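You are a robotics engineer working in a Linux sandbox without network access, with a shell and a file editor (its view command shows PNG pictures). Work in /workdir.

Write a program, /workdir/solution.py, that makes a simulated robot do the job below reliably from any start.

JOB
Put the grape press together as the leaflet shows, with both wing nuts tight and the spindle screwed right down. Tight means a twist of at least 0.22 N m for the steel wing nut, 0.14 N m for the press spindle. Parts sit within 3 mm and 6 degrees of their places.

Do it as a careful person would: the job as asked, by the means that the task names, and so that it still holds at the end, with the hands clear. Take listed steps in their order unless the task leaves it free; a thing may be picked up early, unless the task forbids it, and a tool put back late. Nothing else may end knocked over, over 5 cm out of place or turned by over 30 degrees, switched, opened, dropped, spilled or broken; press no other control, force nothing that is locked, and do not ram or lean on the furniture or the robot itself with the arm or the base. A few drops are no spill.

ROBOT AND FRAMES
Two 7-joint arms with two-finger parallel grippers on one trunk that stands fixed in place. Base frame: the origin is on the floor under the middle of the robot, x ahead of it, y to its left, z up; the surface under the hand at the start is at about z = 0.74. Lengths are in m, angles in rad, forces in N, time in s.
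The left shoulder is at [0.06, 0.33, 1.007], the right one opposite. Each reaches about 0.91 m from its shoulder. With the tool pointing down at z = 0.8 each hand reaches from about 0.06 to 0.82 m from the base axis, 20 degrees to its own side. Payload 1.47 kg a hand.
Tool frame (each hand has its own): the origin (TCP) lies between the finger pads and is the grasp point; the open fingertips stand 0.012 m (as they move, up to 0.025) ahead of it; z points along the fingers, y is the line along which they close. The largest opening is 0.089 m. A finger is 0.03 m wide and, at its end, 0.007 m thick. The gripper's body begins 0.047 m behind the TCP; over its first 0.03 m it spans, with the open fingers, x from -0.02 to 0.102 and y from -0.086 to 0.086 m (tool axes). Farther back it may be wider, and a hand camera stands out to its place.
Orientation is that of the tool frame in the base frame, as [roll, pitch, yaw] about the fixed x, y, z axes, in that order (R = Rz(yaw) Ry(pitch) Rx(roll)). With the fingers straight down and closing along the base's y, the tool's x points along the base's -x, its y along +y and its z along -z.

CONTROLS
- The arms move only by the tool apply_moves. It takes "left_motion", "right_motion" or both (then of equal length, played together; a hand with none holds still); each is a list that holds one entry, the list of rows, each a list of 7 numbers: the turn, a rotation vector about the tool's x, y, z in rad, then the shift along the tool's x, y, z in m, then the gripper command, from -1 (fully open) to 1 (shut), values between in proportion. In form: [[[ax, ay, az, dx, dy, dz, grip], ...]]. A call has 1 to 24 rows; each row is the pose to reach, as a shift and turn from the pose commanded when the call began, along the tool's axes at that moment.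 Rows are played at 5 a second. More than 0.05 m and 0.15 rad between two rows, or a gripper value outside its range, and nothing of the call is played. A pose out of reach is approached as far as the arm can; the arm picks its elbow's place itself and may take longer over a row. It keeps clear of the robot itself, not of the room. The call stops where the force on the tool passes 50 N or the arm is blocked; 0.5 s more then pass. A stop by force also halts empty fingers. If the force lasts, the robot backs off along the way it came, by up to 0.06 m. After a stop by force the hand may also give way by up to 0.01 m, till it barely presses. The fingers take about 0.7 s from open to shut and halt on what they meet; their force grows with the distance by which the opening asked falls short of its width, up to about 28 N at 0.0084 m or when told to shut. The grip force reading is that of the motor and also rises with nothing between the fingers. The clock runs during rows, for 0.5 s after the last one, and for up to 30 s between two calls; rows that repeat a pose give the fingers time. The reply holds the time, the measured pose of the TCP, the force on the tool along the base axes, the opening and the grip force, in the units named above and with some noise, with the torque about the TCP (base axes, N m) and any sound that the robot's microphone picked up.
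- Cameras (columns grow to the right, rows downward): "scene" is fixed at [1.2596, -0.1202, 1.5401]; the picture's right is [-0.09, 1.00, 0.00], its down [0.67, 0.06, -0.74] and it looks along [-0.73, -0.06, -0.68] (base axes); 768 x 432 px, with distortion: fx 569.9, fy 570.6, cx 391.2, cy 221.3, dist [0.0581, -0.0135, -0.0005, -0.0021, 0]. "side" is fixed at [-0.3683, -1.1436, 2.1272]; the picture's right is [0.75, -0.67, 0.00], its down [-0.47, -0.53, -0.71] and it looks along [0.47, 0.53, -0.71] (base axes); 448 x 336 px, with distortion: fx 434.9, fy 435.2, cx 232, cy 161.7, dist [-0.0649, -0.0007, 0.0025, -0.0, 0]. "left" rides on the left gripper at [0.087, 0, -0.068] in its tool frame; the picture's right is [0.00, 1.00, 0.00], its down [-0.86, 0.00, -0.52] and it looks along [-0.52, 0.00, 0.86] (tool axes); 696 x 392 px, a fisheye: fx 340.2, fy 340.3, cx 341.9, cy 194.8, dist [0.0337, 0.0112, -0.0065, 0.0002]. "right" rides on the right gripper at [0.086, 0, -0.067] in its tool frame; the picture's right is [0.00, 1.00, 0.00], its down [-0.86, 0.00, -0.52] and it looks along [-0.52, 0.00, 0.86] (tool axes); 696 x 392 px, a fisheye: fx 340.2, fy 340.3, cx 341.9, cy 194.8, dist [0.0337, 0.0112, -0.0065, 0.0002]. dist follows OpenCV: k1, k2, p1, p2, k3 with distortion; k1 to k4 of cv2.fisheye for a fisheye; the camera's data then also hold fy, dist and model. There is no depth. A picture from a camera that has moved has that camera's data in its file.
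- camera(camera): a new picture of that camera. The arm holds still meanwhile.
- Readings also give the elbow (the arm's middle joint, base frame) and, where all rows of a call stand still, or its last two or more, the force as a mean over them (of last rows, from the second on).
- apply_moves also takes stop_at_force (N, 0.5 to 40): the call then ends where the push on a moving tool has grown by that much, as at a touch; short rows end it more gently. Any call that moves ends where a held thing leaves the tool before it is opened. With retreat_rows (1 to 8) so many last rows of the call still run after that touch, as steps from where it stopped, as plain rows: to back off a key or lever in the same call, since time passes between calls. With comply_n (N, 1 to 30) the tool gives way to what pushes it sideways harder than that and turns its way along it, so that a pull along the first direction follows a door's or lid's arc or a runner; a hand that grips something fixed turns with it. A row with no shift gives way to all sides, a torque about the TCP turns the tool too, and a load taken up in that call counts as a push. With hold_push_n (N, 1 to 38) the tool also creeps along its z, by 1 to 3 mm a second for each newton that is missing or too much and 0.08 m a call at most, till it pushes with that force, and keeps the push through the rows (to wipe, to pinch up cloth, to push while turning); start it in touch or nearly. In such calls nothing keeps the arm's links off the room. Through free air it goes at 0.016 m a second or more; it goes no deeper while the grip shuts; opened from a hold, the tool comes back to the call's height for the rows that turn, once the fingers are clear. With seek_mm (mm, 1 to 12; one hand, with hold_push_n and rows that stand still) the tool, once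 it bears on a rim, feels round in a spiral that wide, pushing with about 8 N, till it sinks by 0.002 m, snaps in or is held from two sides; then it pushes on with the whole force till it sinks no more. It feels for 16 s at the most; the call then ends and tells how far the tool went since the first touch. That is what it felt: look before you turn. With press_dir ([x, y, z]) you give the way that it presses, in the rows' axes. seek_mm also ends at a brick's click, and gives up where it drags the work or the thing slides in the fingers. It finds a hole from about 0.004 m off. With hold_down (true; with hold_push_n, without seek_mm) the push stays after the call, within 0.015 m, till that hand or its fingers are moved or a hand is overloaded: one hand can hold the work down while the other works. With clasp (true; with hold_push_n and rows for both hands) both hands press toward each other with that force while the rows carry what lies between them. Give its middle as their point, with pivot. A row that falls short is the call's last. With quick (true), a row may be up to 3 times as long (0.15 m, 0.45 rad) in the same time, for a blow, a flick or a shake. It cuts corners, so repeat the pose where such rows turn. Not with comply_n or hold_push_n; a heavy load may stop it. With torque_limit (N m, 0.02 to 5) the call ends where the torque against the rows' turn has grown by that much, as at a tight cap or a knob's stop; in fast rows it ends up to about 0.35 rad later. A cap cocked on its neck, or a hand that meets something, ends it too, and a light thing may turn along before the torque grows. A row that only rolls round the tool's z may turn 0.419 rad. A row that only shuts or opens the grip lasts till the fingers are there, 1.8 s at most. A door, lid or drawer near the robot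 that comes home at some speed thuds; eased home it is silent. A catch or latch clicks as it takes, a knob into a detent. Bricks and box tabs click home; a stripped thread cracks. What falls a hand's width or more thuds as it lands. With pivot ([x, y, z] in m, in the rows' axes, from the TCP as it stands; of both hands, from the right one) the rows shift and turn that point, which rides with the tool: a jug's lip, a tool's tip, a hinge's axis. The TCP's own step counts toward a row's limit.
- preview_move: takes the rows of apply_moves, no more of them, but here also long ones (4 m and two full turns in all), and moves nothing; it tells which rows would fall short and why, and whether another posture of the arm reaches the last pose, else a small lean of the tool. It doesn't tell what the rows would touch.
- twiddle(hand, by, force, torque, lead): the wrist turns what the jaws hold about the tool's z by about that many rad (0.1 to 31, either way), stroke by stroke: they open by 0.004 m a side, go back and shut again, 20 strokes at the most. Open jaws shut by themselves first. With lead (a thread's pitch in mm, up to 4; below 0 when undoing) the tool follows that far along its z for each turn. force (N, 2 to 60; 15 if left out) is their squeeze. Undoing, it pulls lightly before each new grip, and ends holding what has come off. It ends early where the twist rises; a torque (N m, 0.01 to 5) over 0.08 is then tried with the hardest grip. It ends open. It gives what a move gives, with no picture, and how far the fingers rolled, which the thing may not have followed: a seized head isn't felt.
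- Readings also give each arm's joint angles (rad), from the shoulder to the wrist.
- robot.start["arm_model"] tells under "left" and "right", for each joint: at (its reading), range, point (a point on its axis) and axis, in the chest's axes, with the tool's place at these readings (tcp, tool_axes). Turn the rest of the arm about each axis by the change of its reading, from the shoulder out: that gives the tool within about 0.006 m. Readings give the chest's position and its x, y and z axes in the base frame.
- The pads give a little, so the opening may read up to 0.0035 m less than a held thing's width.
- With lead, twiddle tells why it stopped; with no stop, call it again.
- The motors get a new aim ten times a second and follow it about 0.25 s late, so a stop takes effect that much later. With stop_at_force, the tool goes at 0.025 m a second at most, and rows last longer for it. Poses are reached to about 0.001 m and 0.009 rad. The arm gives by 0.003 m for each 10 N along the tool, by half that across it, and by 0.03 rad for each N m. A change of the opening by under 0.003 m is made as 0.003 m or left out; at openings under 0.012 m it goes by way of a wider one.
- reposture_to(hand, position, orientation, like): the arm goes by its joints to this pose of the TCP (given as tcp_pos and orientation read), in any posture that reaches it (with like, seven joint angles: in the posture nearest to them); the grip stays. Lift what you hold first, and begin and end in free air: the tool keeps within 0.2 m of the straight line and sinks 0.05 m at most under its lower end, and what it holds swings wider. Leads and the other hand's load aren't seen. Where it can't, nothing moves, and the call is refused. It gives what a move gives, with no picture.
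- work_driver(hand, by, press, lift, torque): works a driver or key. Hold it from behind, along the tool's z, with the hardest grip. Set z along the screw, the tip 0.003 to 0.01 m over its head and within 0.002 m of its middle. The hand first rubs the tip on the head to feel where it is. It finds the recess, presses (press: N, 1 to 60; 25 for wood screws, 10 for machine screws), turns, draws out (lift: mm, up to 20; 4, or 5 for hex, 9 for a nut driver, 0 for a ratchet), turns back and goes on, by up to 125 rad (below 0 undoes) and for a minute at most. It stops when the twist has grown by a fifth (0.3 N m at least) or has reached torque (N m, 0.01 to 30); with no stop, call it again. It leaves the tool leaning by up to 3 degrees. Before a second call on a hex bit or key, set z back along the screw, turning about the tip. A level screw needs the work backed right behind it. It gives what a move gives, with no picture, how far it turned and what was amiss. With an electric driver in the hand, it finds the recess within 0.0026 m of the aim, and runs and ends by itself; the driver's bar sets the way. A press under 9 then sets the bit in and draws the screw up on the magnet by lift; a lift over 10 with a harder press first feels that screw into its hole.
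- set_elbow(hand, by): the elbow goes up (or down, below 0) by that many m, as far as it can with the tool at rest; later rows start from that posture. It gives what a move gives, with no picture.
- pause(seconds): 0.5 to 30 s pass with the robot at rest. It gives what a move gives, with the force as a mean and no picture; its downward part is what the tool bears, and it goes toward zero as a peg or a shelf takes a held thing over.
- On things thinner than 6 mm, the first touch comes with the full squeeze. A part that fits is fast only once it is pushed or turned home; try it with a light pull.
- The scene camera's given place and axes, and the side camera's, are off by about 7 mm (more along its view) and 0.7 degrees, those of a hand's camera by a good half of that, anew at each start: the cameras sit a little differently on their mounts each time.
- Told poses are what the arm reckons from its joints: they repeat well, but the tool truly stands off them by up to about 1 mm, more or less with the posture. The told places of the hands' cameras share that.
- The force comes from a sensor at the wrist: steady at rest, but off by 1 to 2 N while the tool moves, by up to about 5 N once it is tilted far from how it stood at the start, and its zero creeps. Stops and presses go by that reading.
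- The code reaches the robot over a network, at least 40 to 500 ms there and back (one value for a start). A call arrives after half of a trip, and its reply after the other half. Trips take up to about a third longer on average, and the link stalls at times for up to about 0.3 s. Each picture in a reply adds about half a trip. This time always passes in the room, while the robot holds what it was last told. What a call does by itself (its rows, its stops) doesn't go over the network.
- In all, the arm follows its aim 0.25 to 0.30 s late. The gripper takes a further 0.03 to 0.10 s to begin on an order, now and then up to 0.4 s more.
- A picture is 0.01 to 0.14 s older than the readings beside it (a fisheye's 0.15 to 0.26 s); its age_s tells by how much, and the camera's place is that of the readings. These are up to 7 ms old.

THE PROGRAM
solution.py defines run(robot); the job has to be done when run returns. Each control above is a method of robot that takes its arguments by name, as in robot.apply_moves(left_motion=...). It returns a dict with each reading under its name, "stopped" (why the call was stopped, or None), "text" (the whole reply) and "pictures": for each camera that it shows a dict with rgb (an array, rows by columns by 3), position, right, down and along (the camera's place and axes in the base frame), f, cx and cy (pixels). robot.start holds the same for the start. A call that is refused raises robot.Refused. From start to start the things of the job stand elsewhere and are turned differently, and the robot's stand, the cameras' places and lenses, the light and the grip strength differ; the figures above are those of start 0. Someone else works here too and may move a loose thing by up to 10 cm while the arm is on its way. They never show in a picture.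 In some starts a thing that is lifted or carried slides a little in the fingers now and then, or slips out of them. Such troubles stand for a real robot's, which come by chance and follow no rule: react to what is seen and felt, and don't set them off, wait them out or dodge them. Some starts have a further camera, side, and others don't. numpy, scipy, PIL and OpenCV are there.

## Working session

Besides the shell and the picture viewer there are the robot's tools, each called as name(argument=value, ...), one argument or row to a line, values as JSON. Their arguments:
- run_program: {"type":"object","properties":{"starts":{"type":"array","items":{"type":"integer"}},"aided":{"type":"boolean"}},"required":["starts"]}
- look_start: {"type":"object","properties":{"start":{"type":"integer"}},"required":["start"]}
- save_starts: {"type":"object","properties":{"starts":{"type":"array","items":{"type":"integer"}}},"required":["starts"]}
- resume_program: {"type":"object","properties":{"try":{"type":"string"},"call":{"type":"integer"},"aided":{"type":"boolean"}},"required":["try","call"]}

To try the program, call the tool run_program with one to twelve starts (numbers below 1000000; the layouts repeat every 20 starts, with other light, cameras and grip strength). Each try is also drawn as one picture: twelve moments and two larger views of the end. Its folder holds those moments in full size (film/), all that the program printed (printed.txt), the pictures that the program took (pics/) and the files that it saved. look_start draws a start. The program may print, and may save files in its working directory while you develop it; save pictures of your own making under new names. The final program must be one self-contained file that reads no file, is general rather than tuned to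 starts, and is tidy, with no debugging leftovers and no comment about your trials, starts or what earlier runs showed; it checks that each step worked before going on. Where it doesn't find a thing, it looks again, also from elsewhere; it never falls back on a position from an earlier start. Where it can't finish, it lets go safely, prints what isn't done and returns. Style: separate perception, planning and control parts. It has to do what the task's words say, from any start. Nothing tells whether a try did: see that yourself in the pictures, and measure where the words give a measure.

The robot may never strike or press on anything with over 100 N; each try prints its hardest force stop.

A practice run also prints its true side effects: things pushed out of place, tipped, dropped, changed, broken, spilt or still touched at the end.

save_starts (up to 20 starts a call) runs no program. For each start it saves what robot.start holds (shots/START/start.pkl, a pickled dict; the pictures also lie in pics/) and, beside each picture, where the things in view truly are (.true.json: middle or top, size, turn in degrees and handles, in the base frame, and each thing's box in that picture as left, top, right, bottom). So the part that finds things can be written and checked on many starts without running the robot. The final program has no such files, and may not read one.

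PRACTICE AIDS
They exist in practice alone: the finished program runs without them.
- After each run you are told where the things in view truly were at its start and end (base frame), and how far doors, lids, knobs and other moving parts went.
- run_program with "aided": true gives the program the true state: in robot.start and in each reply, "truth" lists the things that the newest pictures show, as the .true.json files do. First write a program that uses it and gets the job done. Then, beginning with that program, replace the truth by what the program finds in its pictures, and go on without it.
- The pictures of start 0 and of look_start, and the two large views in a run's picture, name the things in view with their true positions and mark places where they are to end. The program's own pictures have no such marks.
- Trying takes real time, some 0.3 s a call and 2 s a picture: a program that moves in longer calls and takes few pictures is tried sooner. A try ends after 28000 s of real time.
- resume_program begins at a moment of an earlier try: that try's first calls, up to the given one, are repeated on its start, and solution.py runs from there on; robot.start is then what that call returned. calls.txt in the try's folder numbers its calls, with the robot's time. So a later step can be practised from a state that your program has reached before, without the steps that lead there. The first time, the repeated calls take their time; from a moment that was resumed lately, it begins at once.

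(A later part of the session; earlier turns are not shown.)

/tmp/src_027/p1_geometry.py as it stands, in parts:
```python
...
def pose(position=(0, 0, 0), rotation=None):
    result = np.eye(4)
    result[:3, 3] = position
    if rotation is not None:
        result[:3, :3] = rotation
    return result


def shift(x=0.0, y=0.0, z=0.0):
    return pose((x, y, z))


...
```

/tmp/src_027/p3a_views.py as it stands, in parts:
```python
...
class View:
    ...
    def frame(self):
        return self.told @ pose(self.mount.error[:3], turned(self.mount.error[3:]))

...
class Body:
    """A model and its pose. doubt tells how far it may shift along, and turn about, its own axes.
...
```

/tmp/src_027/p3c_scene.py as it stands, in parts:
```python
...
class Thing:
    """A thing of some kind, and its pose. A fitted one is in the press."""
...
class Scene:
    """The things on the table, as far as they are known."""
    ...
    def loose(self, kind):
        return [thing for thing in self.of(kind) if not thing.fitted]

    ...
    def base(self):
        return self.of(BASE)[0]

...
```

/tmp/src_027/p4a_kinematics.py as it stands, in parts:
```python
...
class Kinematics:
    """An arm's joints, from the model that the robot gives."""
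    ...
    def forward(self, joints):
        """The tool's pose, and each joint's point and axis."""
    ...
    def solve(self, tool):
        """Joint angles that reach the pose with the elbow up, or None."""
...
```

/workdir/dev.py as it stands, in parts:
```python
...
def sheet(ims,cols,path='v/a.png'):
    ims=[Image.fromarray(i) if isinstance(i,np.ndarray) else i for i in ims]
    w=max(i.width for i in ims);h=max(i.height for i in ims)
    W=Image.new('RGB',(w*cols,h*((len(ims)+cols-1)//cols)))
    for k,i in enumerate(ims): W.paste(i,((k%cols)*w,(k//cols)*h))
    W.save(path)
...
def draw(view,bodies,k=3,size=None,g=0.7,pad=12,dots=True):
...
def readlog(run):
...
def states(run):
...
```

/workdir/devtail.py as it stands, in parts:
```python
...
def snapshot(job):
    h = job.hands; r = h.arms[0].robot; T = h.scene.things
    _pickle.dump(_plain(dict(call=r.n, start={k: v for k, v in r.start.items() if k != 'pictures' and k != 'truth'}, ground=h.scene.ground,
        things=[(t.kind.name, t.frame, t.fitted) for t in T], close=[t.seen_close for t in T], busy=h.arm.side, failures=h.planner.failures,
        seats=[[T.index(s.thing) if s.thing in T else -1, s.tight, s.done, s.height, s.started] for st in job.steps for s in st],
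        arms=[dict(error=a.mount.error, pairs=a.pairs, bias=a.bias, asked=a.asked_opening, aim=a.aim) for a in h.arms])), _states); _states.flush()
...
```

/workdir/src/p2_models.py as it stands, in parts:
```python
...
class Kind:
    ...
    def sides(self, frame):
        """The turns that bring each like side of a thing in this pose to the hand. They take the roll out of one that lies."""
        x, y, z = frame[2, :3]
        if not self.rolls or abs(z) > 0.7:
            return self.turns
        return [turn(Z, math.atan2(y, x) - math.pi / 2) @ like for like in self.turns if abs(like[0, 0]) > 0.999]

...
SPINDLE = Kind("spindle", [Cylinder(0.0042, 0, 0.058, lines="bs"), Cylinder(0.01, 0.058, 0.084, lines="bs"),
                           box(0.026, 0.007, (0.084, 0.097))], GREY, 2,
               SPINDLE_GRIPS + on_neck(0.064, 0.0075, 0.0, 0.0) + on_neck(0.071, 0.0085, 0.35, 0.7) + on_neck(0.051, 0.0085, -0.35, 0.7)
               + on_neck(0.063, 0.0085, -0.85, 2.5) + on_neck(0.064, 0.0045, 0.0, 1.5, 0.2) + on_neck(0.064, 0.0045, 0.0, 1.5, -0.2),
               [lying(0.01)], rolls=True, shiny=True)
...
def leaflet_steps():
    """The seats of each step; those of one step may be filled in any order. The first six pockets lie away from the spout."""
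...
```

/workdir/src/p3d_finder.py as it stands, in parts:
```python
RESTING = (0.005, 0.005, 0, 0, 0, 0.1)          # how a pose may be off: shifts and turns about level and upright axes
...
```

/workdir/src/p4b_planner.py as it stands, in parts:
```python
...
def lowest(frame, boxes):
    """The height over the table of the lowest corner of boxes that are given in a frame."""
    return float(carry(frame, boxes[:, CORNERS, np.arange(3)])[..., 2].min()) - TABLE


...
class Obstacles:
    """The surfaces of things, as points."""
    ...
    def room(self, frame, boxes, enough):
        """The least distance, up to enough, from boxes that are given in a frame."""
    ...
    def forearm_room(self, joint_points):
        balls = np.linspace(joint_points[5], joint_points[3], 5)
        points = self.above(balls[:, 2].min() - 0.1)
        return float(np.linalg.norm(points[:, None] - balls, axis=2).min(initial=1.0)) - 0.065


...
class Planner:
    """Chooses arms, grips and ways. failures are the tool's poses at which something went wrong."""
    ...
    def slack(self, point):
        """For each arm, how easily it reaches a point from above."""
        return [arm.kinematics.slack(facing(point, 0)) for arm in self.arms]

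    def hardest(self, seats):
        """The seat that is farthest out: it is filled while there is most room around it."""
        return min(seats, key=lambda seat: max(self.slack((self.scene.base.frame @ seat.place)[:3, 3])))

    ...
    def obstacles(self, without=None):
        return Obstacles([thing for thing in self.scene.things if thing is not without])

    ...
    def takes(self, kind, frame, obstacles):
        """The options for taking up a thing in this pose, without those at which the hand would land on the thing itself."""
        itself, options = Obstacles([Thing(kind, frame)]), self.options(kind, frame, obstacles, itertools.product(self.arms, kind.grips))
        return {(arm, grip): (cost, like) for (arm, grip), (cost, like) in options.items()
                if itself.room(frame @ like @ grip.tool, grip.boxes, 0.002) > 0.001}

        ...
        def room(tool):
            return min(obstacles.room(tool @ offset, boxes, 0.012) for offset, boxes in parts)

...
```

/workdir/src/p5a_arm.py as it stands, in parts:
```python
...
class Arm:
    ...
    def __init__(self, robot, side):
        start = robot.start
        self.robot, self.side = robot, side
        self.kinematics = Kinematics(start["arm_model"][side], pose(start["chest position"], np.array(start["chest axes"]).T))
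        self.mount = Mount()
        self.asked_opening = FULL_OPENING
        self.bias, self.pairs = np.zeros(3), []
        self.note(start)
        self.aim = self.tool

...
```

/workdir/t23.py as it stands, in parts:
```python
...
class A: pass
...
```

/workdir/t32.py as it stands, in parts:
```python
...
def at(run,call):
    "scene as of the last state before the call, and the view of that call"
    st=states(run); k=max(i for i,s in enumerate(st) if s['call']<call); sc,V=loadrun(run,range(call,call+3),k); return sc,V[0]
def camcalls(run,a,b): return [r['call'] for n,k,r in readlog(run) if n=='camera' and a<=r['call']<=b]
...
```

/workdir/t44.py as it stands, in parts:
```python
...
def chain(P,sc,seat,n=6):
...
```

View /workdir/runs/028_start100/film.png

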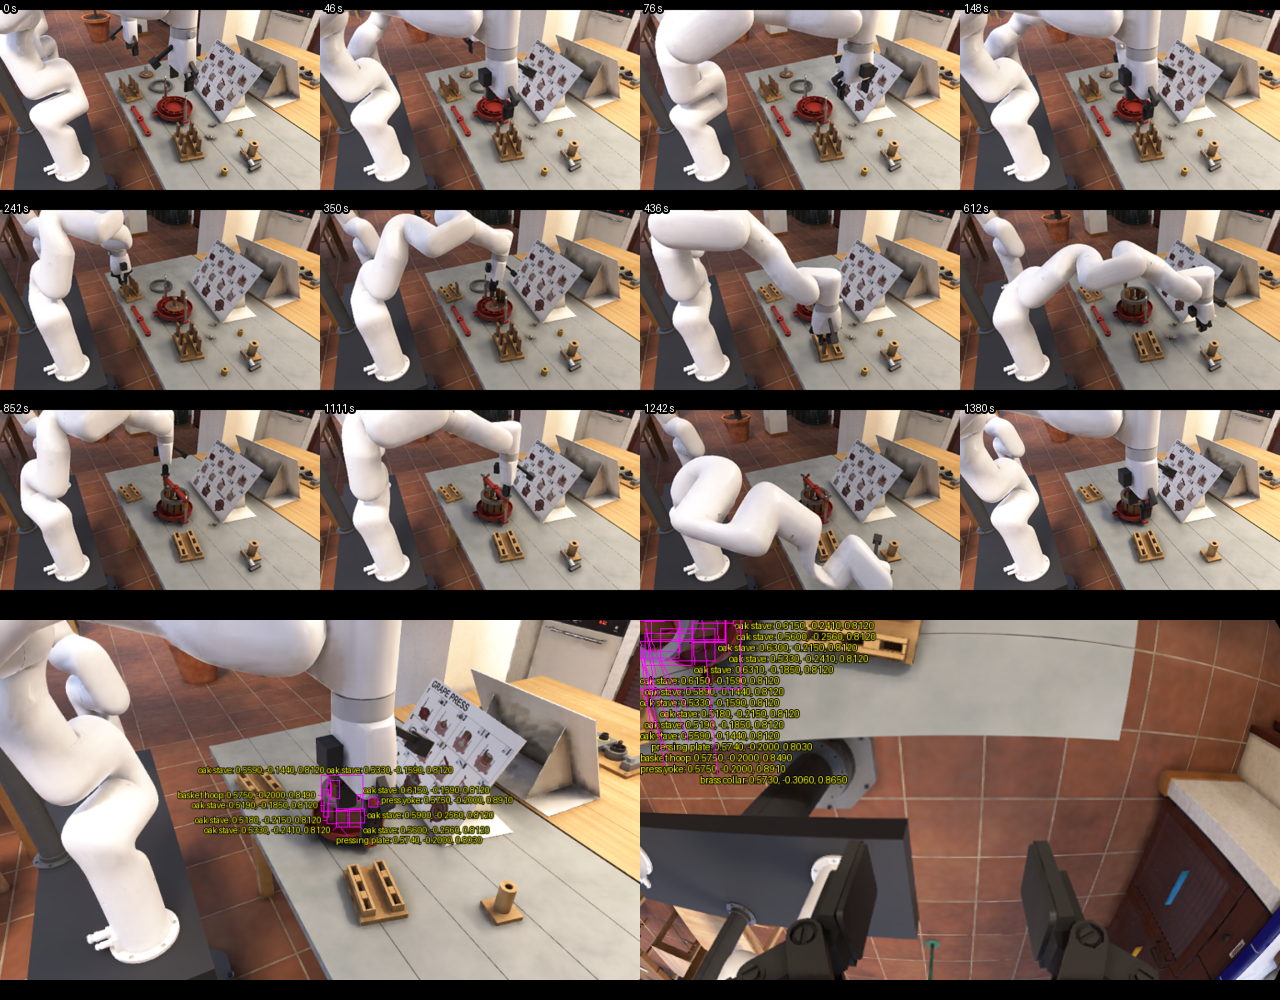

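```bash
cd /workdir && grep -n -B4 -A3 "TROUBLE the stave" runs/028_start101/notes.txt | cut -c1-170; grep -n "stock\|wing nut" runs/028_start101/notes.txt | cut -c1-170 | head -30; echo; grep -n -B12 -A8 "50 N\|force" runs/028_start106/notes.txt | grep -v "asked for\|touch" | cut -c1-170 | head -5; grep -n "\[[0-9]*\] " runs/028_start106/notes.txt | cut -c1-150 | awk '{$1="";$2="";print}' | sort | uniq -c | sort -rn | head
```

```text
62-    lowered gap 0.0175 [-0.4  0.2  0. ]
63-  [138] apply_moves stopped in row 2 (right hand): it sank and bears again, or is held fro {'the right tool went since the first touch': [-0.0001, -0.0001, -0.0145]}
64-    sought gap 0.0009 [-0.91 -0.19  2.23]
65-    seated? 0.48 [0.222 0.019 4.778] [ 0.002  0.002 -0.008]
66:TROUBLE the stave is not seen in its place call 141
67-  carrier base 0.49 [ 0.03  -0.077 -0.   ]
68-  located stave 0.61 [ 0.691 -0.155  0.77 ] up [ 0.001 -0.01   1.   ] was [ 0.691 -0.156  0.77 ] t 382.7
69-    seated? 0.58 [-0.27  -0.309 -0.462] [ 0.001 -0.001 -0.02 ]
--
87-    in hand 1.00 [0.894 0.136 0.073] [-0.001  0.005 -0.006]
88-    base 0.82 [ 0.515  0.053 -0.126]
89-    lowered gap 0.0010 [-0.6 -0.6  2.4]
90-    seated? 0.40 [-0.56   0.626  9.545] [ 0.012  0.    -0.01 ]
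91:TROUBLE the stave is not seen in its place call 181
92-  carrier base 0.40 [-0.493  0.025 -0.   ]
93-  located stave 0.55 [ 0.662 -0.155  0.77 ] up [-0.004  0.008  1.   ] was [ 0.662 -0.155  0.77 ] t 482.9
94-    seated? 0.55 [ 0.343  0.127 -0.428] [ 0.003  0.    -0.019]
2:  stock rack of staves 0.57 [0.583 0.163 0.74 ] 1.59 [-0.  0.  1.]
3:  stock rack of staves 0.53 [ 0.575 -0.385  0.74 ] 1.61 [0. 0. 1.]
4:  stock hoop 0.73 [0.729 0.133 0.74 ] 0.17 [ 0. -0.  1.]
5:  stock plate 0.65 [0.707 0.339 0.74 ] 0.09 [0. 0. 1.]
6:  stock yoke 0.64 [ 0.475 -0.02   0.74 ] 1.49 [-0.  0.  1.]
7:  stock stand 0.56 [ 0.687 -0.456  0.74 ] 1.36 [-0. -0.  1.]
8:  stock leaflet 0.30 [ 0.84  -0.005  0.74 ] -0.02 [-0. -0.  1.]
9:  stock collar 0.67 [ 0.696 -0.588  0.74 ] 0.13 [ 0. -0.  1.]
10:  stock collar 0.62 [ 0.819 -0.308  0.74 ] 0.13 [ 0. -0.  1.]
11:  stock spindle 0.42 [ 0.767 -0.356  0.745] -0.95 [0.275 0.956 0.101]
12:  stock wing nut 0.49 [ 0.811 -0.357  0.749] 0.25 [0. 1. 0.]
13:  stock wing nut 0.40 [ 0.669 -0.268  0.74 ] 1.97 [ 0. -0.  1.]
147:  located wing nut 0.49 [ 0.669 -0.269  0.74 ] up [0.033 0.001 0.999] was [ 0.669 -0.268  0.74 ] t 712.5
148:  take wing nut right grip 2 cost 8.0 rating 0.57 moved [-0.493 -0.383 -0.   ] t 728.4 j3 0.2 call 284
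153:  take wing nut left grip 0 cost 1.0 rating 0.62 moved [-1.364 -0.318 -0.   ] t 755.8 j3 0.6 call 296
182:  located wing nut 0.51 [ 0.81  -0.357  0.749] up [ 0.  1. -0.] was [ 0.811 -0.357  0.749] t 958.3
183:  shove wing nut [-0.019 -0.046  0.   ] gap 0.0001
184:  located wing nut 0.50 [ 0.792 -0.406  0.749] up [0.294 0.956 0.003] was [ 0.791 -0.403  0.749] t 992.5
185:TROUBLE no grip reaches the wing nut call 422
186:  located wing nut 0.50 [ 0.792 -0.406  0.749] up [0.291 0.957 0.008] was [ 0.792 -0.406  0.749] t 1021.8
187:TROUBLE no grip reaches the wing nut call 430
188:  located wing nut 0.49 [ 0.792 -0.406  0.749] up [0.297 0.955 0.   ] was [ 0.792 -0.406  0.749] t 1051.2
189:TROUBLE no grip reaches the wing nut call 438
190:  located wing nut 0.51 [ 0.792 -0.406  0.749] up [0.294 0.956 0.005] was [ 0.792 -0.406  0.749] t 1080.1
191:TROUBLE no grip reaches the wing nut call 446
192:  located wing nut 0.50 [ 0.792 -0.406  0.749] up [ 0.291  0.957 -0.016] was [ 0.792 -0.406  0.749] t 1109.5
193:TROUBLE no grip reaches the wing nut call 454
194:  located wing nut 0.50 [ 0.792 -0.406  0.749] up [ 0.29   0.957 -0.005] was [ 0.792 -0.406  0.749] t 1139.1
195:TROUBLE no grip reaches the wing nut call 462
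196:  located wing nut 0.49 [ 0.792 -0.406  0.749] up [0.289 0.957 0.008] was [ 0.792 -0.406  0.749] t 1169.1

7-  stock stand 0.44 [ 0.662 -0.43   0.74 ] 0.24 [ 0. -0.  1.]
8-  stock leaflet 0.26 [0.767 0.    0.74 ] -0.19 [-0.  0.  1.]
9-  stock collar 0.59 [ 0.626 -0.288  0.74 ] 0.00 [-0. -0.  1.]
10-  stock collar 0.57 [ 0.49  -0.509  0.74 ] 0.13 [-0. -0.  1.]
11-  stock spindle 0.37 [ 0.663 -0.481  0.765] -2.14 [-0.052  0.981 -0.187]
      6   apply_moves stopped in row 8 (right hand): the force on the tool changed by as muc
      3   apply_moves stopped in row 19 (right hand): the force on the tool changed by as mu
      1   apply_moves stopped in row 3 (left hand): the force on the tool passed its limit a
      1   apply_moves stopped in row 20 (right hand): the torque grew by the amount asked; t
      1   apply_moves stopped in row 2 (right hand): it sank and bears again, or is held fro {'the right tool went since the first touch': [-0.0006,
      1   apply_moves stopped in row 2 (right hand): it sank and bears again, or is held fro {'the right tool went since the first touch': [-0.0003,
      1   apply_moves stopped in row 19 (right hand): the torque grew by the amount asked; t
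      1   apply_moves stopped in row 14 (right hand): the force on the tool changed by as mu
      1   apply_moves stopped in row 13 (right hand): the force on the tool changed by as mu
      1   apply_moves stopped in row 13 (left hand): the force on the tool changed by as muc
```

```bash
cd /workdir && grep -n -A200 "take spindle" runs/028_start102/notes.txt | cut -c1-170 | head -70
```

```text
234:  take spindle right grip 2 cost 8.5 rating 0.54 moved [0. 0. 0.] t 1551.8 j3 0.1 call 607
235-    pinch gap -0.0001 width 0.0198 [ 0.67  0.38 -0.09]
236-    in hand 0.80 [-0.457  0.491 -0.648] [ 0.    -0.002  0.008]
237-  [613] apply_moves stopped in row 7 (right hand): the force on the tool changed by as muc 
238-    set down gap 0.0057 [ 0.5  0.4 -1. ]
239-  located spindle 0.48 [ 0.517 -0.311  0.747] up [ 0.279 -0.959  0.049] was [ 0.518 -0.31   0.75 ] t 1589.7
240:  take spindle right grip 2 cost 7.9 rating 0.52 moved [0. 0. 0.] t 1605.5 j3 -0.0 call 623
241-    pinch gap -0.0006 width 0.0198 [0.77 0.63 0.11]
242-    in hand 0.84 [-0.244  0.255 -1.487] [0.    0.001 0.004]
243-  [629] apply_moves stopped in row 8 (right hand): the force on the tool changed by as muc 
244-    set down gap 0.0033 [ 0.7  0.4 -1.2]
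245-  located spindle 0.47 [ 0.519 -0.31   0.748] up [ 0.265 -0.964  0.039] was [ 0.518 -0.31   0.75 ] t 1640.0
246:  take spindle right grip 2 cost 7.9 rating 0.51 moved [0. 0. 0.] t 1656.0 j3 -0.1 call 639
247-    pinch gap -0.0011 width 0.0198 [0.28 0.59 0.34]
248-    in hand 0.85 [ 0.151  0.774 -1.007] [ 0.    -0.009  0.012]
249-  [645] apply_moves stopped in row 8 (right hand): the force on the tool changed by as muc 
250-    set down gap 0.0032 [ 0.5  0.3 -1. ]
251-  located spindle 0.49 [ 0.52  -0.309  0.75 ] up [0. 1. 0.] was [ 0.518 -0.31   0.75 ] t 1690.5
252:  take spindle left grip 0 cost 3.8 rating 0.48 moved [0. 0. 0.] t 1711.4 j3 2.1 call 658
253-    pinch gap 0.0001 width 0.0198 [-0.61  0.26 -0.24]
254-    in hand 0.88 [ 1.269 -0.352 -0.88 ] [ 0.     0.023 -0.011]
255-    base 0.87 [ 0.448  0.063 -0.033]
256-    lowered gap 0.0004 [-1.1 -0.3 -1.3]
257-    seated? 0.53 [ 0.016  0.772 13.137] [ 0.008 -0.007  2.099]
258-    seated? 0.44 [-0.353 -0.289  9.934] [-0.    -0.002  0.219]
259-TROUBLE the fingers have no hold of the spindle call 673
260-  carrier base 0.44 [-0.322 -0.348  0.   ]
261-  located spindle 0.51 [ 0.625 -0.207  0.855] up [-0.012  0.066  0.998] was [ 0.624 -0.2    0.855] t 1776.4
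262-    seated? 0.50 [-0.083 -0.35  11.45 ] [-0.008 -0.001  0.069]
263-    seated? 0.67 [-0.576  0.428  8.281] [ 0.002 -0.005  0.04 ]
264-    stroke h 0.0110 w 0.0141 [ 0.4 -0.5  0.2] [ 0.   -0.01 -0.03] j7 1.22 True
265-    stroke h 0.0106 w 0.0141 [ 2.7 -0.8  0.2] [0.01 0.03 0.03] j7 1.15 True
266-    stroke h 0.0094 w 0.0141 [ 1.4 -0.2  1.2] [ 0.02 -0.1   0.03] j7 1.14 True
267-    stroke h 0.0081 w 0.0141 [0.4 0.2 0.2] [-0.03 -0.04  0.03] j7 1.14 True
268-    stroke h 0.0069 w 0.0141 [ 0.7 -0.1  0. ] [ 0.05  0.03 -0.01] j7 1.14 True
269-    stroke h 0.0056 w 0.0141 [ 0.1 -0.3  0.2] [-0.05  0.    0.03] j7 1.14 True
270-    stroke h 0.0044 w 0.0141 [-0.2  0.   0. ] [-0.04 -0.03  0.  ] j7 1.13 True
271-    stroke h 0.0031 w 0.0141 [-0.3  0.1  0.3] [-0.04 -0.02  0.01] j7 1.13 True
272-  [741] apply_moves stopped in row 17 (right hand): the torque grew by the amount asked; t 
273-    stroke h 0.0019 w 0.0141 [0.5 0.3 0.7] [-0.02  0.04 -0.13] j7 -0.01 False
274-      twist -0.13 j7 -0.01 w 0.0141
275-      twist 0.19 j7 0.08 w 0.0141
276-      twist 0.20 j7 0.11 w 0.0141
277-    seated? 0.63 [-0.482 -0.242 -3.093] [-0.001 -0.005  0.163]
278-END cpu 324 s, rss 763 MB
```

```bash
cd /workdir && grep -n -B8 -A8 "passed its limit" runs/028_start106/notes.txt | cut -c1-170; cat t32.py; python3 - <<'E'
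from dev import *
L=readlog('runs/028_start102')
for n,k,r in L:
    if 668<=r.get('call',0)<=675: print(r['call'],n,{a:b for a,b in k.items() if 'motion' not in a},r.get('right_width'),r.get('right_tcp_pos'),r.get('right_wrist_force'),r.get('right_ft_torque'),r.get('stopped'))
E
```

```text
220-  [546] apply_moves stopped in row 8 (right hand): the force on the tool changed by as muc 
221-    set down gap 0.0021 [-0.4 -0.4 -1.5]
222-  located spindle 0.40 [ 0.461 -0.135  0.75 ] up [ 0.  1. -0.] was [ 0.464 -0.136  0.75 ] t 1232.8
223-  take spindle left grip 0 cost 4.2 rating 0.45 moved [0. 0. 0.] t 1253.0 j3 2.0 call 560
224-    pinch gap -0.0002 width 0.0196 [ 2.71 -1.63  0.74]
225-    in hand 0.86 [-2.157  0.756  2.021] [-0.001 -0.049  0.023]
226-    base 0.88 [-0.972 -0.238 -0.01 ]
227-    lowered gap -0.0007 [-1.3 -0.7 -0.9]
228:  [568] apply_moves stopped in row 3 (left hand): the force on the tool passed its limit a 
229-    seated? 0.53 [ 0.073  0.871 11.307] [ 0.008 -0.002  2.164]
230-    seated? 0.45 [ 0.981 -0.049  7.926] [-0.001 -0.001  0.152]
231-    stroke h 0.0110 w 0.0140 [0.57 0.27 0.29] [ 0.   -0.01  0.03] j7 1.20 True
232-    stroke h 0.0107 w 0.0140 [ 3.5 -0.1 -0.2] [0.02 0.02 0.03] j7 1.13 True
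233-    stroke h 0.0094 w 0.0140 [3.2 0.6 0.2] [0.01 0.03 0.01] j7 1.12 True
234-    stroke h 0.0082 w 0.0140 [2.8 0.7 0.4] [ 0.04 -0.23  0.02] j7 1.13 True
235-    stroke h 0.0069 w 0.0140 [-0.2  0.   0.2] [ 0.01 -0.04 -0.03] j7 1.12 True
236-    stroke h 0.0057 w 0.0140 [0.4 0.5 0.1] [-0.04  0.01 -0.01] j7 1.12 True
from dev import *
def at(run,call):
    "scene as of the last state before the call, and the view of that call"
    st=states(run); k=max(i for i,s in enumerate(st) if s['call']<call); sc,V=loadrun(run,range(call,call+3),k); return sc,V[0]
def camcalls(run,a,b): return [r['call'] for n,k,r in readlog(run) if n=='camera' and a<=r['call']<=b]
if __name__=='__main__':
  ims=[]
  for n,c in ((1,235),(1,247),(1,260),(0,238),(2,323),(3,282)):
    run=f'runs/024_start{n}'; sc,v=at(run,camcalls(run,c+1,c+9)[0]); ims.append(overlay(v,[sc.base],1))
  sheet(ims,2)
  ims=[]
  for n,c in ((0,431),(0,448),(2,323),(3,421),(3,282),(2,302)):
    run=f'runs/024_start{n}'; sc,v=at(run,c); t=min(sc.loose(NUT),key=lambda t:apart(t.frame,v.tool)); r,f=find_closely(sc,v,t)
    ims+=[draw(v,[Body(NUT.solids,f,RESTING)],size=300,dots=d,pad=25) for d in (0,1)]
  sheet(ims,4,'v/b.png')
668 apply_moves {} 0.0889 [0.3995, -0.5501, 1.0798] [0.3, 0.5, 0.0] [-0.07, 0.05, 0.02] None
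669 reposture_to {'hand': 'left', 'position': [0.4, 0.55, 1.08], 'like': [-0.5742381441680317, -0.24982689709573283, 0.0, 1.9780775818880751, -2.587495217440199e-05, 1.4133288364795764, -0.5740663712193248], 'orientation': [3.141592653589793, 0.0, -2.220446049250313e-16]} 0.0889 [0.3996, -0.55, 1.0797] [0.4, 0.7, -0.4] [-0.11, 0.05, 0.01] None
670 apply_moves {} 0.0224 [0.6227, -0.1974, 1.0143] [0.4, 0.5, 0.2] [-0.08, 0.06, 0.02] None
671 camera {'camera': 'right'} None None None None None
672 apply_moves {'stop_at_force': 5.0} 0.0224 [0.6244, -0.1998, 0.9667] [0.4, 0.0, -0.2] [-0.01, 0.06, 0.02] None
673 apply_moves {} 0.0194 [0.6244, -0.1996, 0.9671] [0.1, 1.8, 0.5] [-0.08, 0.06, -0.8] None
674 apply_moves {} 0.0285 [0.6244, -0.1997, 0.9671] [0.5, 0.5, 0.0] [-0.08, 0.07, 0.02] None
675 apply_moves {'stop_at_force': 15.0} 0.0285 [0.6244, -0.1998, 0.9956] [0.3, 0.6, -0.1] [-0.1, 0.05, 0.01] None
```

```bash
cd /workdir && for n in 100 102 103 104 105 106; do echo == $n; grep -A300 "take wing nut" runs/028_start$n/notes.txt | grep "seated\|twist\|False\|start thread" | sed 's/  */ /g' | cut -c1-90 | tr '\n' ';' | sed 's/ j7 [-0-9.]* w [0-9.]*//g; s/; twist//g'; echo; done; python3 - <<'E'
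from t32 import *
ims=[]
for run,a,b in (('runs/028_start102',660,690),('runs/028_start106',564,580)):
    cs=camcalls(run,a,b); print(cs)
    for c in cs[1:3]+cs[-1:]:
        sc,v=at(run,c); f=sc.base.frame@shift(z=.115)
        ims.append(draw(v,[Body(SPINDLE.solids[1:],f,RESTING)],size=330,dots=False,pad=30))
sheet(ims,3)
print([k for k in readlog('runs/028_start102')[-30][2]])
E
```

```text
== 100
 seated? 0.69 [0.006 0.042 8.861] [-0. 0. 0.003]; seated? 0.66 [-0.036 -0.132 8.424] [-0.001 0.001 0.004]; stroke h 0.0010 w 0.0040 [0.3 0.2 0.4] [-0.02 0.01 -0.08] j7 0.47 False -0.05 0.08 0.13 0.17 0.19 0.29 0.39; seated? 0.64 [-0.189 -0.106 1.104] [0.002 0.002 2.655]; seated? 0.63 [-0.009 0.084 8.176] [0.001 0. 0.002]; seated? 0.60 [0.079 0.166 8.071] [-0. 0. 0.01]; stroke h 0.0009 w 0.0040 [0.2 0.1 0.7] [ 0.02 -0.01 -0.08] j7 0.24 False -0.05 0.11 0.17 0.28 0.28 0.26 0.38; seated? 0.64 [ 0.013 -0.12 1.379] [ 0.001 -0.001 2.633]; seated? 0.63 [-0.405 0.917 11.882] [ 0.012 -0.008 2.367]; seated? 0.56 [0.471 0.566 8.88 ] [ 0.001 0. -0. ]; stroke h 0.0020 w 0.0140 [0.8 1.4 0.7] [ 0.02 0. -0.14] j7 0.16 False -0.14 0.17 0.17 0.19 0.19 0.22; seated? 0.67 [-0.472 0.776 -3.772] [ 0.001 -0.005 0.086];
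== 102
 seated? 0.62 [0.218 0.651 7.593] [-0. 0.001 -0.01 ]; seated? 0.61 [0.144 0.814 7.382] [-0.001 0.001 -0.008]; stroke h 0.0010 w 0.0042 [-0.1 -0.4 0.1] [ 0.05 -0.03 -0.09] j7 0.71 False -0.05 0.13 0.19 0.28 0.30 0.27 0.42; seated? 0.68 [0.584 0.64 0.889] [0.002 0.001 2.615]; seated? 0.62 [0.284 0.246 7.89 ] [-0. 0.001 0.004]; seated? 0.61 [0.434 0.219 7.947] [0.001 0. 0.001]; stroke h 0.0009 w 0.0042 [0.2 0.2 0.8] [ 0.01 -0.04 -0.09] j7 0.18 False -0.05 0.10 0.14 0.19 0.28 0.37; seated? 0.63 [ 0.232 -0.157 0.486] [0.002 0.002 2.663]; seated? 0.53 [ 0.016 0.772 13.137] [ 0.008 -0.007 2.099]; seated? 0.44 [-0.353 -0.289 9.934] [-0. -0.002 0.219]; seated? 0.50 [-0.083 -0.35 11.45 ] [-0.008 -0.001 0.069]; seated? 0.67 [-0.576 0.428 8.281] [ 0.002 -0.005 0.04 ]; stroke h 0.0019 w 0.0141 [0.5 0.3 0.7] [-0.02 0.04 -0.13] j7 -0.01 False -0.13 0.19 0.20; seated? 0.63 [-0.482 -0.242 -3.093] [-0.001 -0.005 0.163];
== 103
 seated? 0.67 [-0.266 -0.256 8.687] [-0. 0.001 0.013]; seated? 0.68 [-0.332 -0.149 8.866] [-0.001 0. 0.013]; stroke h 0.0010 w 0.0041 [-0.1 0. 0.3] [-0.01 -0.04 -0.07] j7 0.53 False -0.05 0.08 0.09 0.12 0.29 0.24 0.28 0.42; seated? 0.70 [-0.304 -0.431 1.371] [ 0.001 -0.002 2.609]; seated? 0.63 [-0.11 -0.008 7.025] [0. 0. 0.013]; seated? 0.65 [-0.013 0.004 7.239] [0. 0. 0.011]; stroke h 0.0009 w 0.0041 [0. 0.1 0.3] [ 0.03 0. -0.1 ] j7 0.15 False -0.05 0.09 0.13 0.22 0.24 0.26 0.35; seated? 0.67 [-0.022 -0.052 0.553] [ 0.001 -0. 2.634]; seated? 0.55 [ 0.853 -0.599 12.835] [-0.007 0.007 2.068]; seated? 0.52 [-0.176 0.135 11.981] [-0.002 0.005 3.111]; stroke h 0.0019 w 0.0139 [ 0. -0.1 0.1] [-0.03 0.06 -0.12] j7 0.11 False -0.13 0.11 0.21; seated? 0.66 [-0.238 -0.432 -3.551] [ 0.005 -0.003 0.146];
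== 104
 seated? 0.59 [ 0.014 -0.492 7.534] [-0.001 0.001 -0.017]; seated? 0.62 [ 0.113 -0.641 7.898] [-0.002 0.001 -0.016]; stroke h 0.0010 w 0.0041 [-0.5 0. 0.1] [ 0.01 0.05 -0.12] j7 0.74 False -0.06 0.13 0.18 0.21 0.30 0.38; seated? 0.60 [ 0.141 -0.061 0.287] [0.001 0. 2.621]; seated? 0.09 [ 0.111 -0.297 9.449] [-0.002 -0.002 1.021]; seated? 0.64 [0.118 0.093 7.805] [ 0. 0. -0.01]; seated? 0.62 [ 0.074 -0.108 7.66 ] [ 0.001 0.001 -0.012]; stroke h 0.0009 w 0.0041 [0. 0.2 0.1] [ 0.02 0.05 -0.1 ] j7 0.23 False -0.05 0.10 0.25 0.19 0.28 0.25 0.36; seated? 0.63 [ 0.323 -0.078 -0.156] [0. 0.001 2.625]; seated? 0.51 [ 0.744 -0.016 12.685] [-0.01 0.006 1.991]; seated? 0.52 [-0.171 0.175 10.262] [-0.001 0.003 3.078]; stroke h 0.0019 w 0.0139 [0.3 0.5 0.2] [-0.06 0. -0.15] j7 -0.08 False -0.14 0.16 0.21; seated? 0.65 [-0.32 -0.332 -1.555] [ 0.001 -0.006 0.22 ];
== 105
 seated? 0.63 [ 0.223 -0.248 7.897] [-0.002 0.001 0.006]; seated? 0.64 [ 0.284 -0.074 7.86 ] [0. 0. 0.004]; stroke h 0.0008 w 0.0041 [ 0.9 -0.1 1.1] [-0.04 0.06 -0.09] j7 -0.50 False -0.01 0.09 0.12 0.17 0.22 0.33 0.32 0.39; seated? 0.62 [ 0.262 -0.213 0.363] [-0. -0.002 2.6 ]; seated? 0.65 [ 0.296 -0.118 7.709] [-0. -0. 0.017]; seated? 0.65 [0.169 0.144 7.183] [-0.001 0.001 0.019]; stroke h 0.0010 w 0.0041 [-0.2 0.5 0.6] [-0.02 -0.02 -0.06] j7 0.44 False -0.03 0.11 0.18 0.20 0.26 0.27 0.38; seated? 0.70 [0.114 0.026 0.192] [ 0.002 -0. 2.664]; seated? 0.60 [ 0.413 0.632 12.493] [ 0.006 -0.006 2.174]; seated? 0.52 [ 0.123 0.28 10.628] [-0.001 0.006 3.034]; stroke h 0.0020 w 0.0140 [0.8 0.7 0.8] [ 0.01 0.01 -0.11] j7 0.11 False -0.11 0.14 0.15 0.17 0.20; seated? 0.67 [-0.171 -0.67 -4.486] [ 0.004 -0.002 0.225];
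== 106
 seated? 0.59 [0.379 0.302 7.46 ] [-0.001 0. 0.014]; seated? 0.57 [-0.098 -0.444 8.778] [-0. 0.001 0.013]; stroke h 0.0008 w 0.0040 [-0.5 0. 0.4] [-0.01 -0.01 -0.1 ] j7 -0.57 False -0.05 0.12 0.15 0.17 0.27 0.32 0.37; seated? 0.59 [-0.505 -0.555 1.592] [0.001 0.002 2.653]; seated? 0.55 [ 0.313 -0.02 7.924] [0.001 0.001 0.027]; seated? 0.55 [0.325 0.012 7.772] [0.001 0. 0.023]; stroke h 0.0010 w 0.0040 [-0.1 0.2 0.3] [ 0. -0.01 -0.07] j7 0.42 False -0.04 0.08 0.12 0.17 0.23 0.26 0.38; seated? 0.54 [ 0.37 -0.376 0.457] [0.001 0.003 2.681]; seated? 0.53 [ 0.073 0.871 11.307] [ 0.008 -0.002 2.164]; seated? 0.45 [ 0.981 -0.049 7.926] [-0.001 -0.001 0.152]; stroke h 0.0019 w 0.0140 [0.9 0.4 1. ] [ 0.03 0. -0.14] j7 0.22 False -0.14 0.17 0.20 0.22; seated? 0.57 [-0.332 -0.353 -2.159] [ 0.002 -0.002 0.159];
[663, 667, 671, 677, 679, 681, 683]
[565, 569, 573]
['stopped', 'text', 'time', 'left_tcp_pos', 'left_orientation', 'left_wrist_force', 'left_ft_torque', 'left_width', 'left_grip_force', 'left_joint angles', 'left_elbow', 'right_tcp_pos', 'right_orientation', 'right_wrist_force', 'right_ft_torque', 'right_width', 'right_grip_force', 'right_joint angles', 'right_elbow', "right joints allow a turn about the tool's z of", 'chest position', 'chest axes', 'pictures', 'real', 'call']
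```

View /workdir/v/a.png

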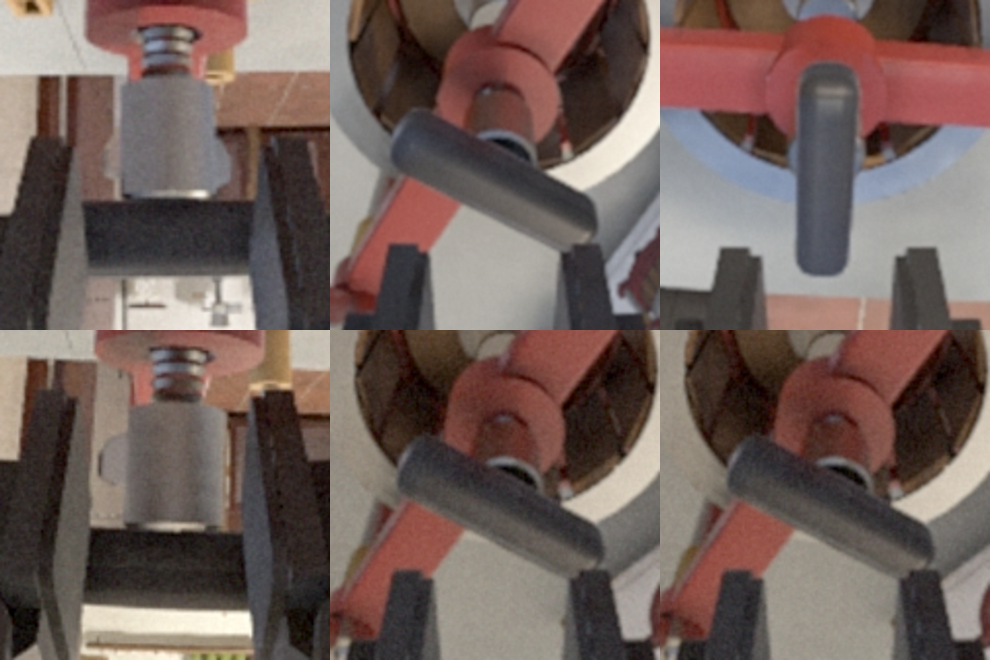

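```bash
cd /workdir && cat > t48.py <<'E'
"planner at a state of a run"
from t44 import *
def planner_at(run,call):
    st=[s for s in states(run) if s['call']<=call][-1]; print('state at',st['call'])
    sc=Scene(); sc.ground=st['ground'].astype(np.float32)
    for n,f,d in st['things']: t=Thing(KINDS[n],f); t.fitted=d; sc.things.append(t)
    start=readlog(run)[0][2]; arms=[]
    for side in ('left','right'):
        a=A(); a.side=side; a.kinematics=Kinematics(start['arm_model'][side],pose(start['chest position'],np.array(start['chest axes']).T)); arms.append(a)
    P=Planner(arms,sc); P.failures=list(st['failures'])
    seats=[s for step in leaflet_steps() for s in step]
    todo=[s for s,x in zip(seats,st['seats']) if not x[2]]
    return sc,P,P.hardest([s for s in todo if s.kind is todo[0].kind])
def why(P,arm,tool,grip,ob):
    b=grip.boxes; j=arm.kinematics.solve(tool)
    return 'tz %.2f low %.4f body %.3f slack %.3f fingers %.4f hand %.4f j %s fore %s'%(tool[2,2],lowest(tool,b),lowest(tool,b[8:]),min(arm.kinematics.slack(shift(z=r)@tool) for r in (0,.03)),ob.room(tool,b[[0,1,4,5]],.008),ob.room(tool,b[[2,3,6,7,*range(8,len(b))]],.02),None if j is None else j.round(2),None if j is None else round(ob.forearm_room(arm.kinematics.forward(j)[1]),3))
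if __name__=='__main__':
    run,call=sys.argv[1].split(':'); sc,P,seat=planner_at('runs/'+run,int(call)); t=sc.loose(seat.kind)[0]; ob=P.obstacles(t)
    print(seat.kind.name,t.frame.round(3))
    print({(a.side[0],t.kind.grips.index(g)):round(float(c),1) for (a,g),(c,l) in P.takes(t.kind,t.frame,ob).items()})
    for gi in map(int,sys.argv[2:]):
        g=t.kind.grips[gi]
        for a in P.arms:
            for like in t.kind.sides(t.frame):
                tool=t.frame@like@g.tool
                if tool[2,2]<-.3: print(gi,a.side,why(P,a,tool,g,ob),'self %.4f'%Obstacles([t]).room(tool,g.boxes,.01))
    print(chain(P,sc,seat))
E
python3 t48.py 028_start102:622 0 1; python3 t48.py 028_start101:423 4 6 7 8 9 12 13 14 15
```

```text
state at 621
spindle [[ 0.    -0.051 -0.999  0.517]
 [ 0.96   0.279 -0.014 -0.311]
 [ 0.279 -0.959  0.049  0.747]
 [ 0.     0.     0.     1.   ]]
{('l', 4): 1.5, ('l', 5): 1.6, ('l', 10): 1.1, ('l', 11): 1.8, ('r', 2): 0.0, ('r', 6): 0.9, ('r', 10): 0.1, ('r', 12): 0.1}
0 left tz -0.70 low 0.0014 body 0.048 slack 0.040 fingers 0.0080 hand 0.0200 j [ 1.2   1.13  0.    1.05 -1.    0.92  1.83] fore 0.224 self -0.0005
0 right tz -0.70 low 0.0014 body 0.048 slack 0.450 fingers 0.0080 hand 0.0200 j [ 0.08  0.51  0.    2.94  0.05 -1.11  0.02] fore 0.288 self -0.0005
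1 left tz -0.70 low -0.0091 body -0.009 slack 0.040 fingers 0.0080 hand 0.0200 j [ 1.2   1.13  0.    1.05 -1.    0.93 -1.31] fore 0.224 self -0.0005
1 right tz -0.70 low -0.0091 body -0.009 slack 0.450 fingers 0.0080 hand 0.0200 j [ 0.08  0.51  0.    2.94  0.05 -1.11 -3.12] fore 0.288 self -0.0005
r2(8)>l0(4)
state at 422
wing nut [[ 0.785 -0.243  0.57   0.792]
 [ 0.545 -0.165 -0.822 -0.406]
 [ 0.294  0.956  0.003  0.749]
 [ 0.     0.     0.     1.   ]]
{}
4 left tz -0.67 low -0.0090 body 0.029 slack -0.524 fingers 0.0080 hand 0.0200 j None fore None self 0.0046
4 right tz -0.67 low -0.0090 body 0.029 slack -0.129 fingers 0.0080 hand 0.0200 j None fore None self 0.0046
6 left tz -0.96 low -0.0061 body 0.056 slack -0.319 fingers 0.0080 hand 0.0120 j None fore None self 0.0046
6 right tz -0.96 low -0.0061 body 0.056 slack 0.033 fingers 0.0080 hand 0.0120 j [-0.17  1.08  0.    1.03  0.28  0.83 -2.52] fore 0.171 self 0.0046
7 left tz -0.96 low -0.0061 body 0.056 slack -0.319 fingers 0.0080 hand 0.0120 j None fore None self 0.0046
7 right tz -0.96 low -0.0061 body 0.056 slack 0.033 fingers 0.0080 hand 0.0120 j [-0.17  1.08  0.    1.04  0.28  0.83  0.62] fore 0.171 self 0.0046
8 left tz -0.93 low -0.0083 body 0.050 slack -0.382 fingers 0.0080 hand 0.0200 j None fore None self 0.0046
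8 right tz -0.93 low -0.0083 body 0.050 slack -0.012 fingers 0.0080 hand 0.0200 j None fore None self 0.0046
9 left tz -0.93 low -0.0083 body 0.050 slack -0.262 fingers 0.0080 hand 0.0003 j None fore None self 0.0046
9 right tz -0.93 low -0.0083 body 0.050 slack 0.068 fingers 0.0080 hand 0.0003 j [-0.13  0.96  0.    1.33  0.01  0.47  0.87] fore 0.135 self 0.0046
12 left tz -0.84 low -0.0079 body 0.044 slack -0.443 fingers 0.0080 hand 0.0200 j None fore None self 0.0046
12 right tz -0.84 low -0.0079 body 0.044 slack -0.060 fingers 0.0080 hand 0.0200 j None fore None self 0.0046
13 left tz -0.84 low -0.0079 body 0.044 slack -0.217 fingers 0.0080 hand -0.0011 j None fore None self 0.0046
13 right tz -0.84 low -0.0079 body 0.044 slack 0.092 fingers 0.0080 hand -0.0011 j [-0.13  0.92  0.    1.44 -0.66  0.29  1.5 ] fore 0.133 self 0.0046
14 left tz -0.84 low -0.0079 body 0.024 slack -0.217 fingers 0.0080 hand -0.0011 j None fore None self 0.0046
14 right tz -0.84 low -0.0079 body 0.024 slack 0.092 fingers 0.0080 hand -0.0011 j [-0.13  0.92  0.    1.44 -0.66  0.29 -1.64] fore 0.133 self 0.0046
15 left tz -0.84 low -0.0079 body 0.024 slack -0.443 fingers 0.0080 hand 0.0200 j None fore None self 0.0046
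15 right tz -0.84 low -0.0079 body 0.024 slack -0.060 fingers 0.0080 hand 0.0200 j None fore None self 0.0046
NONE
```

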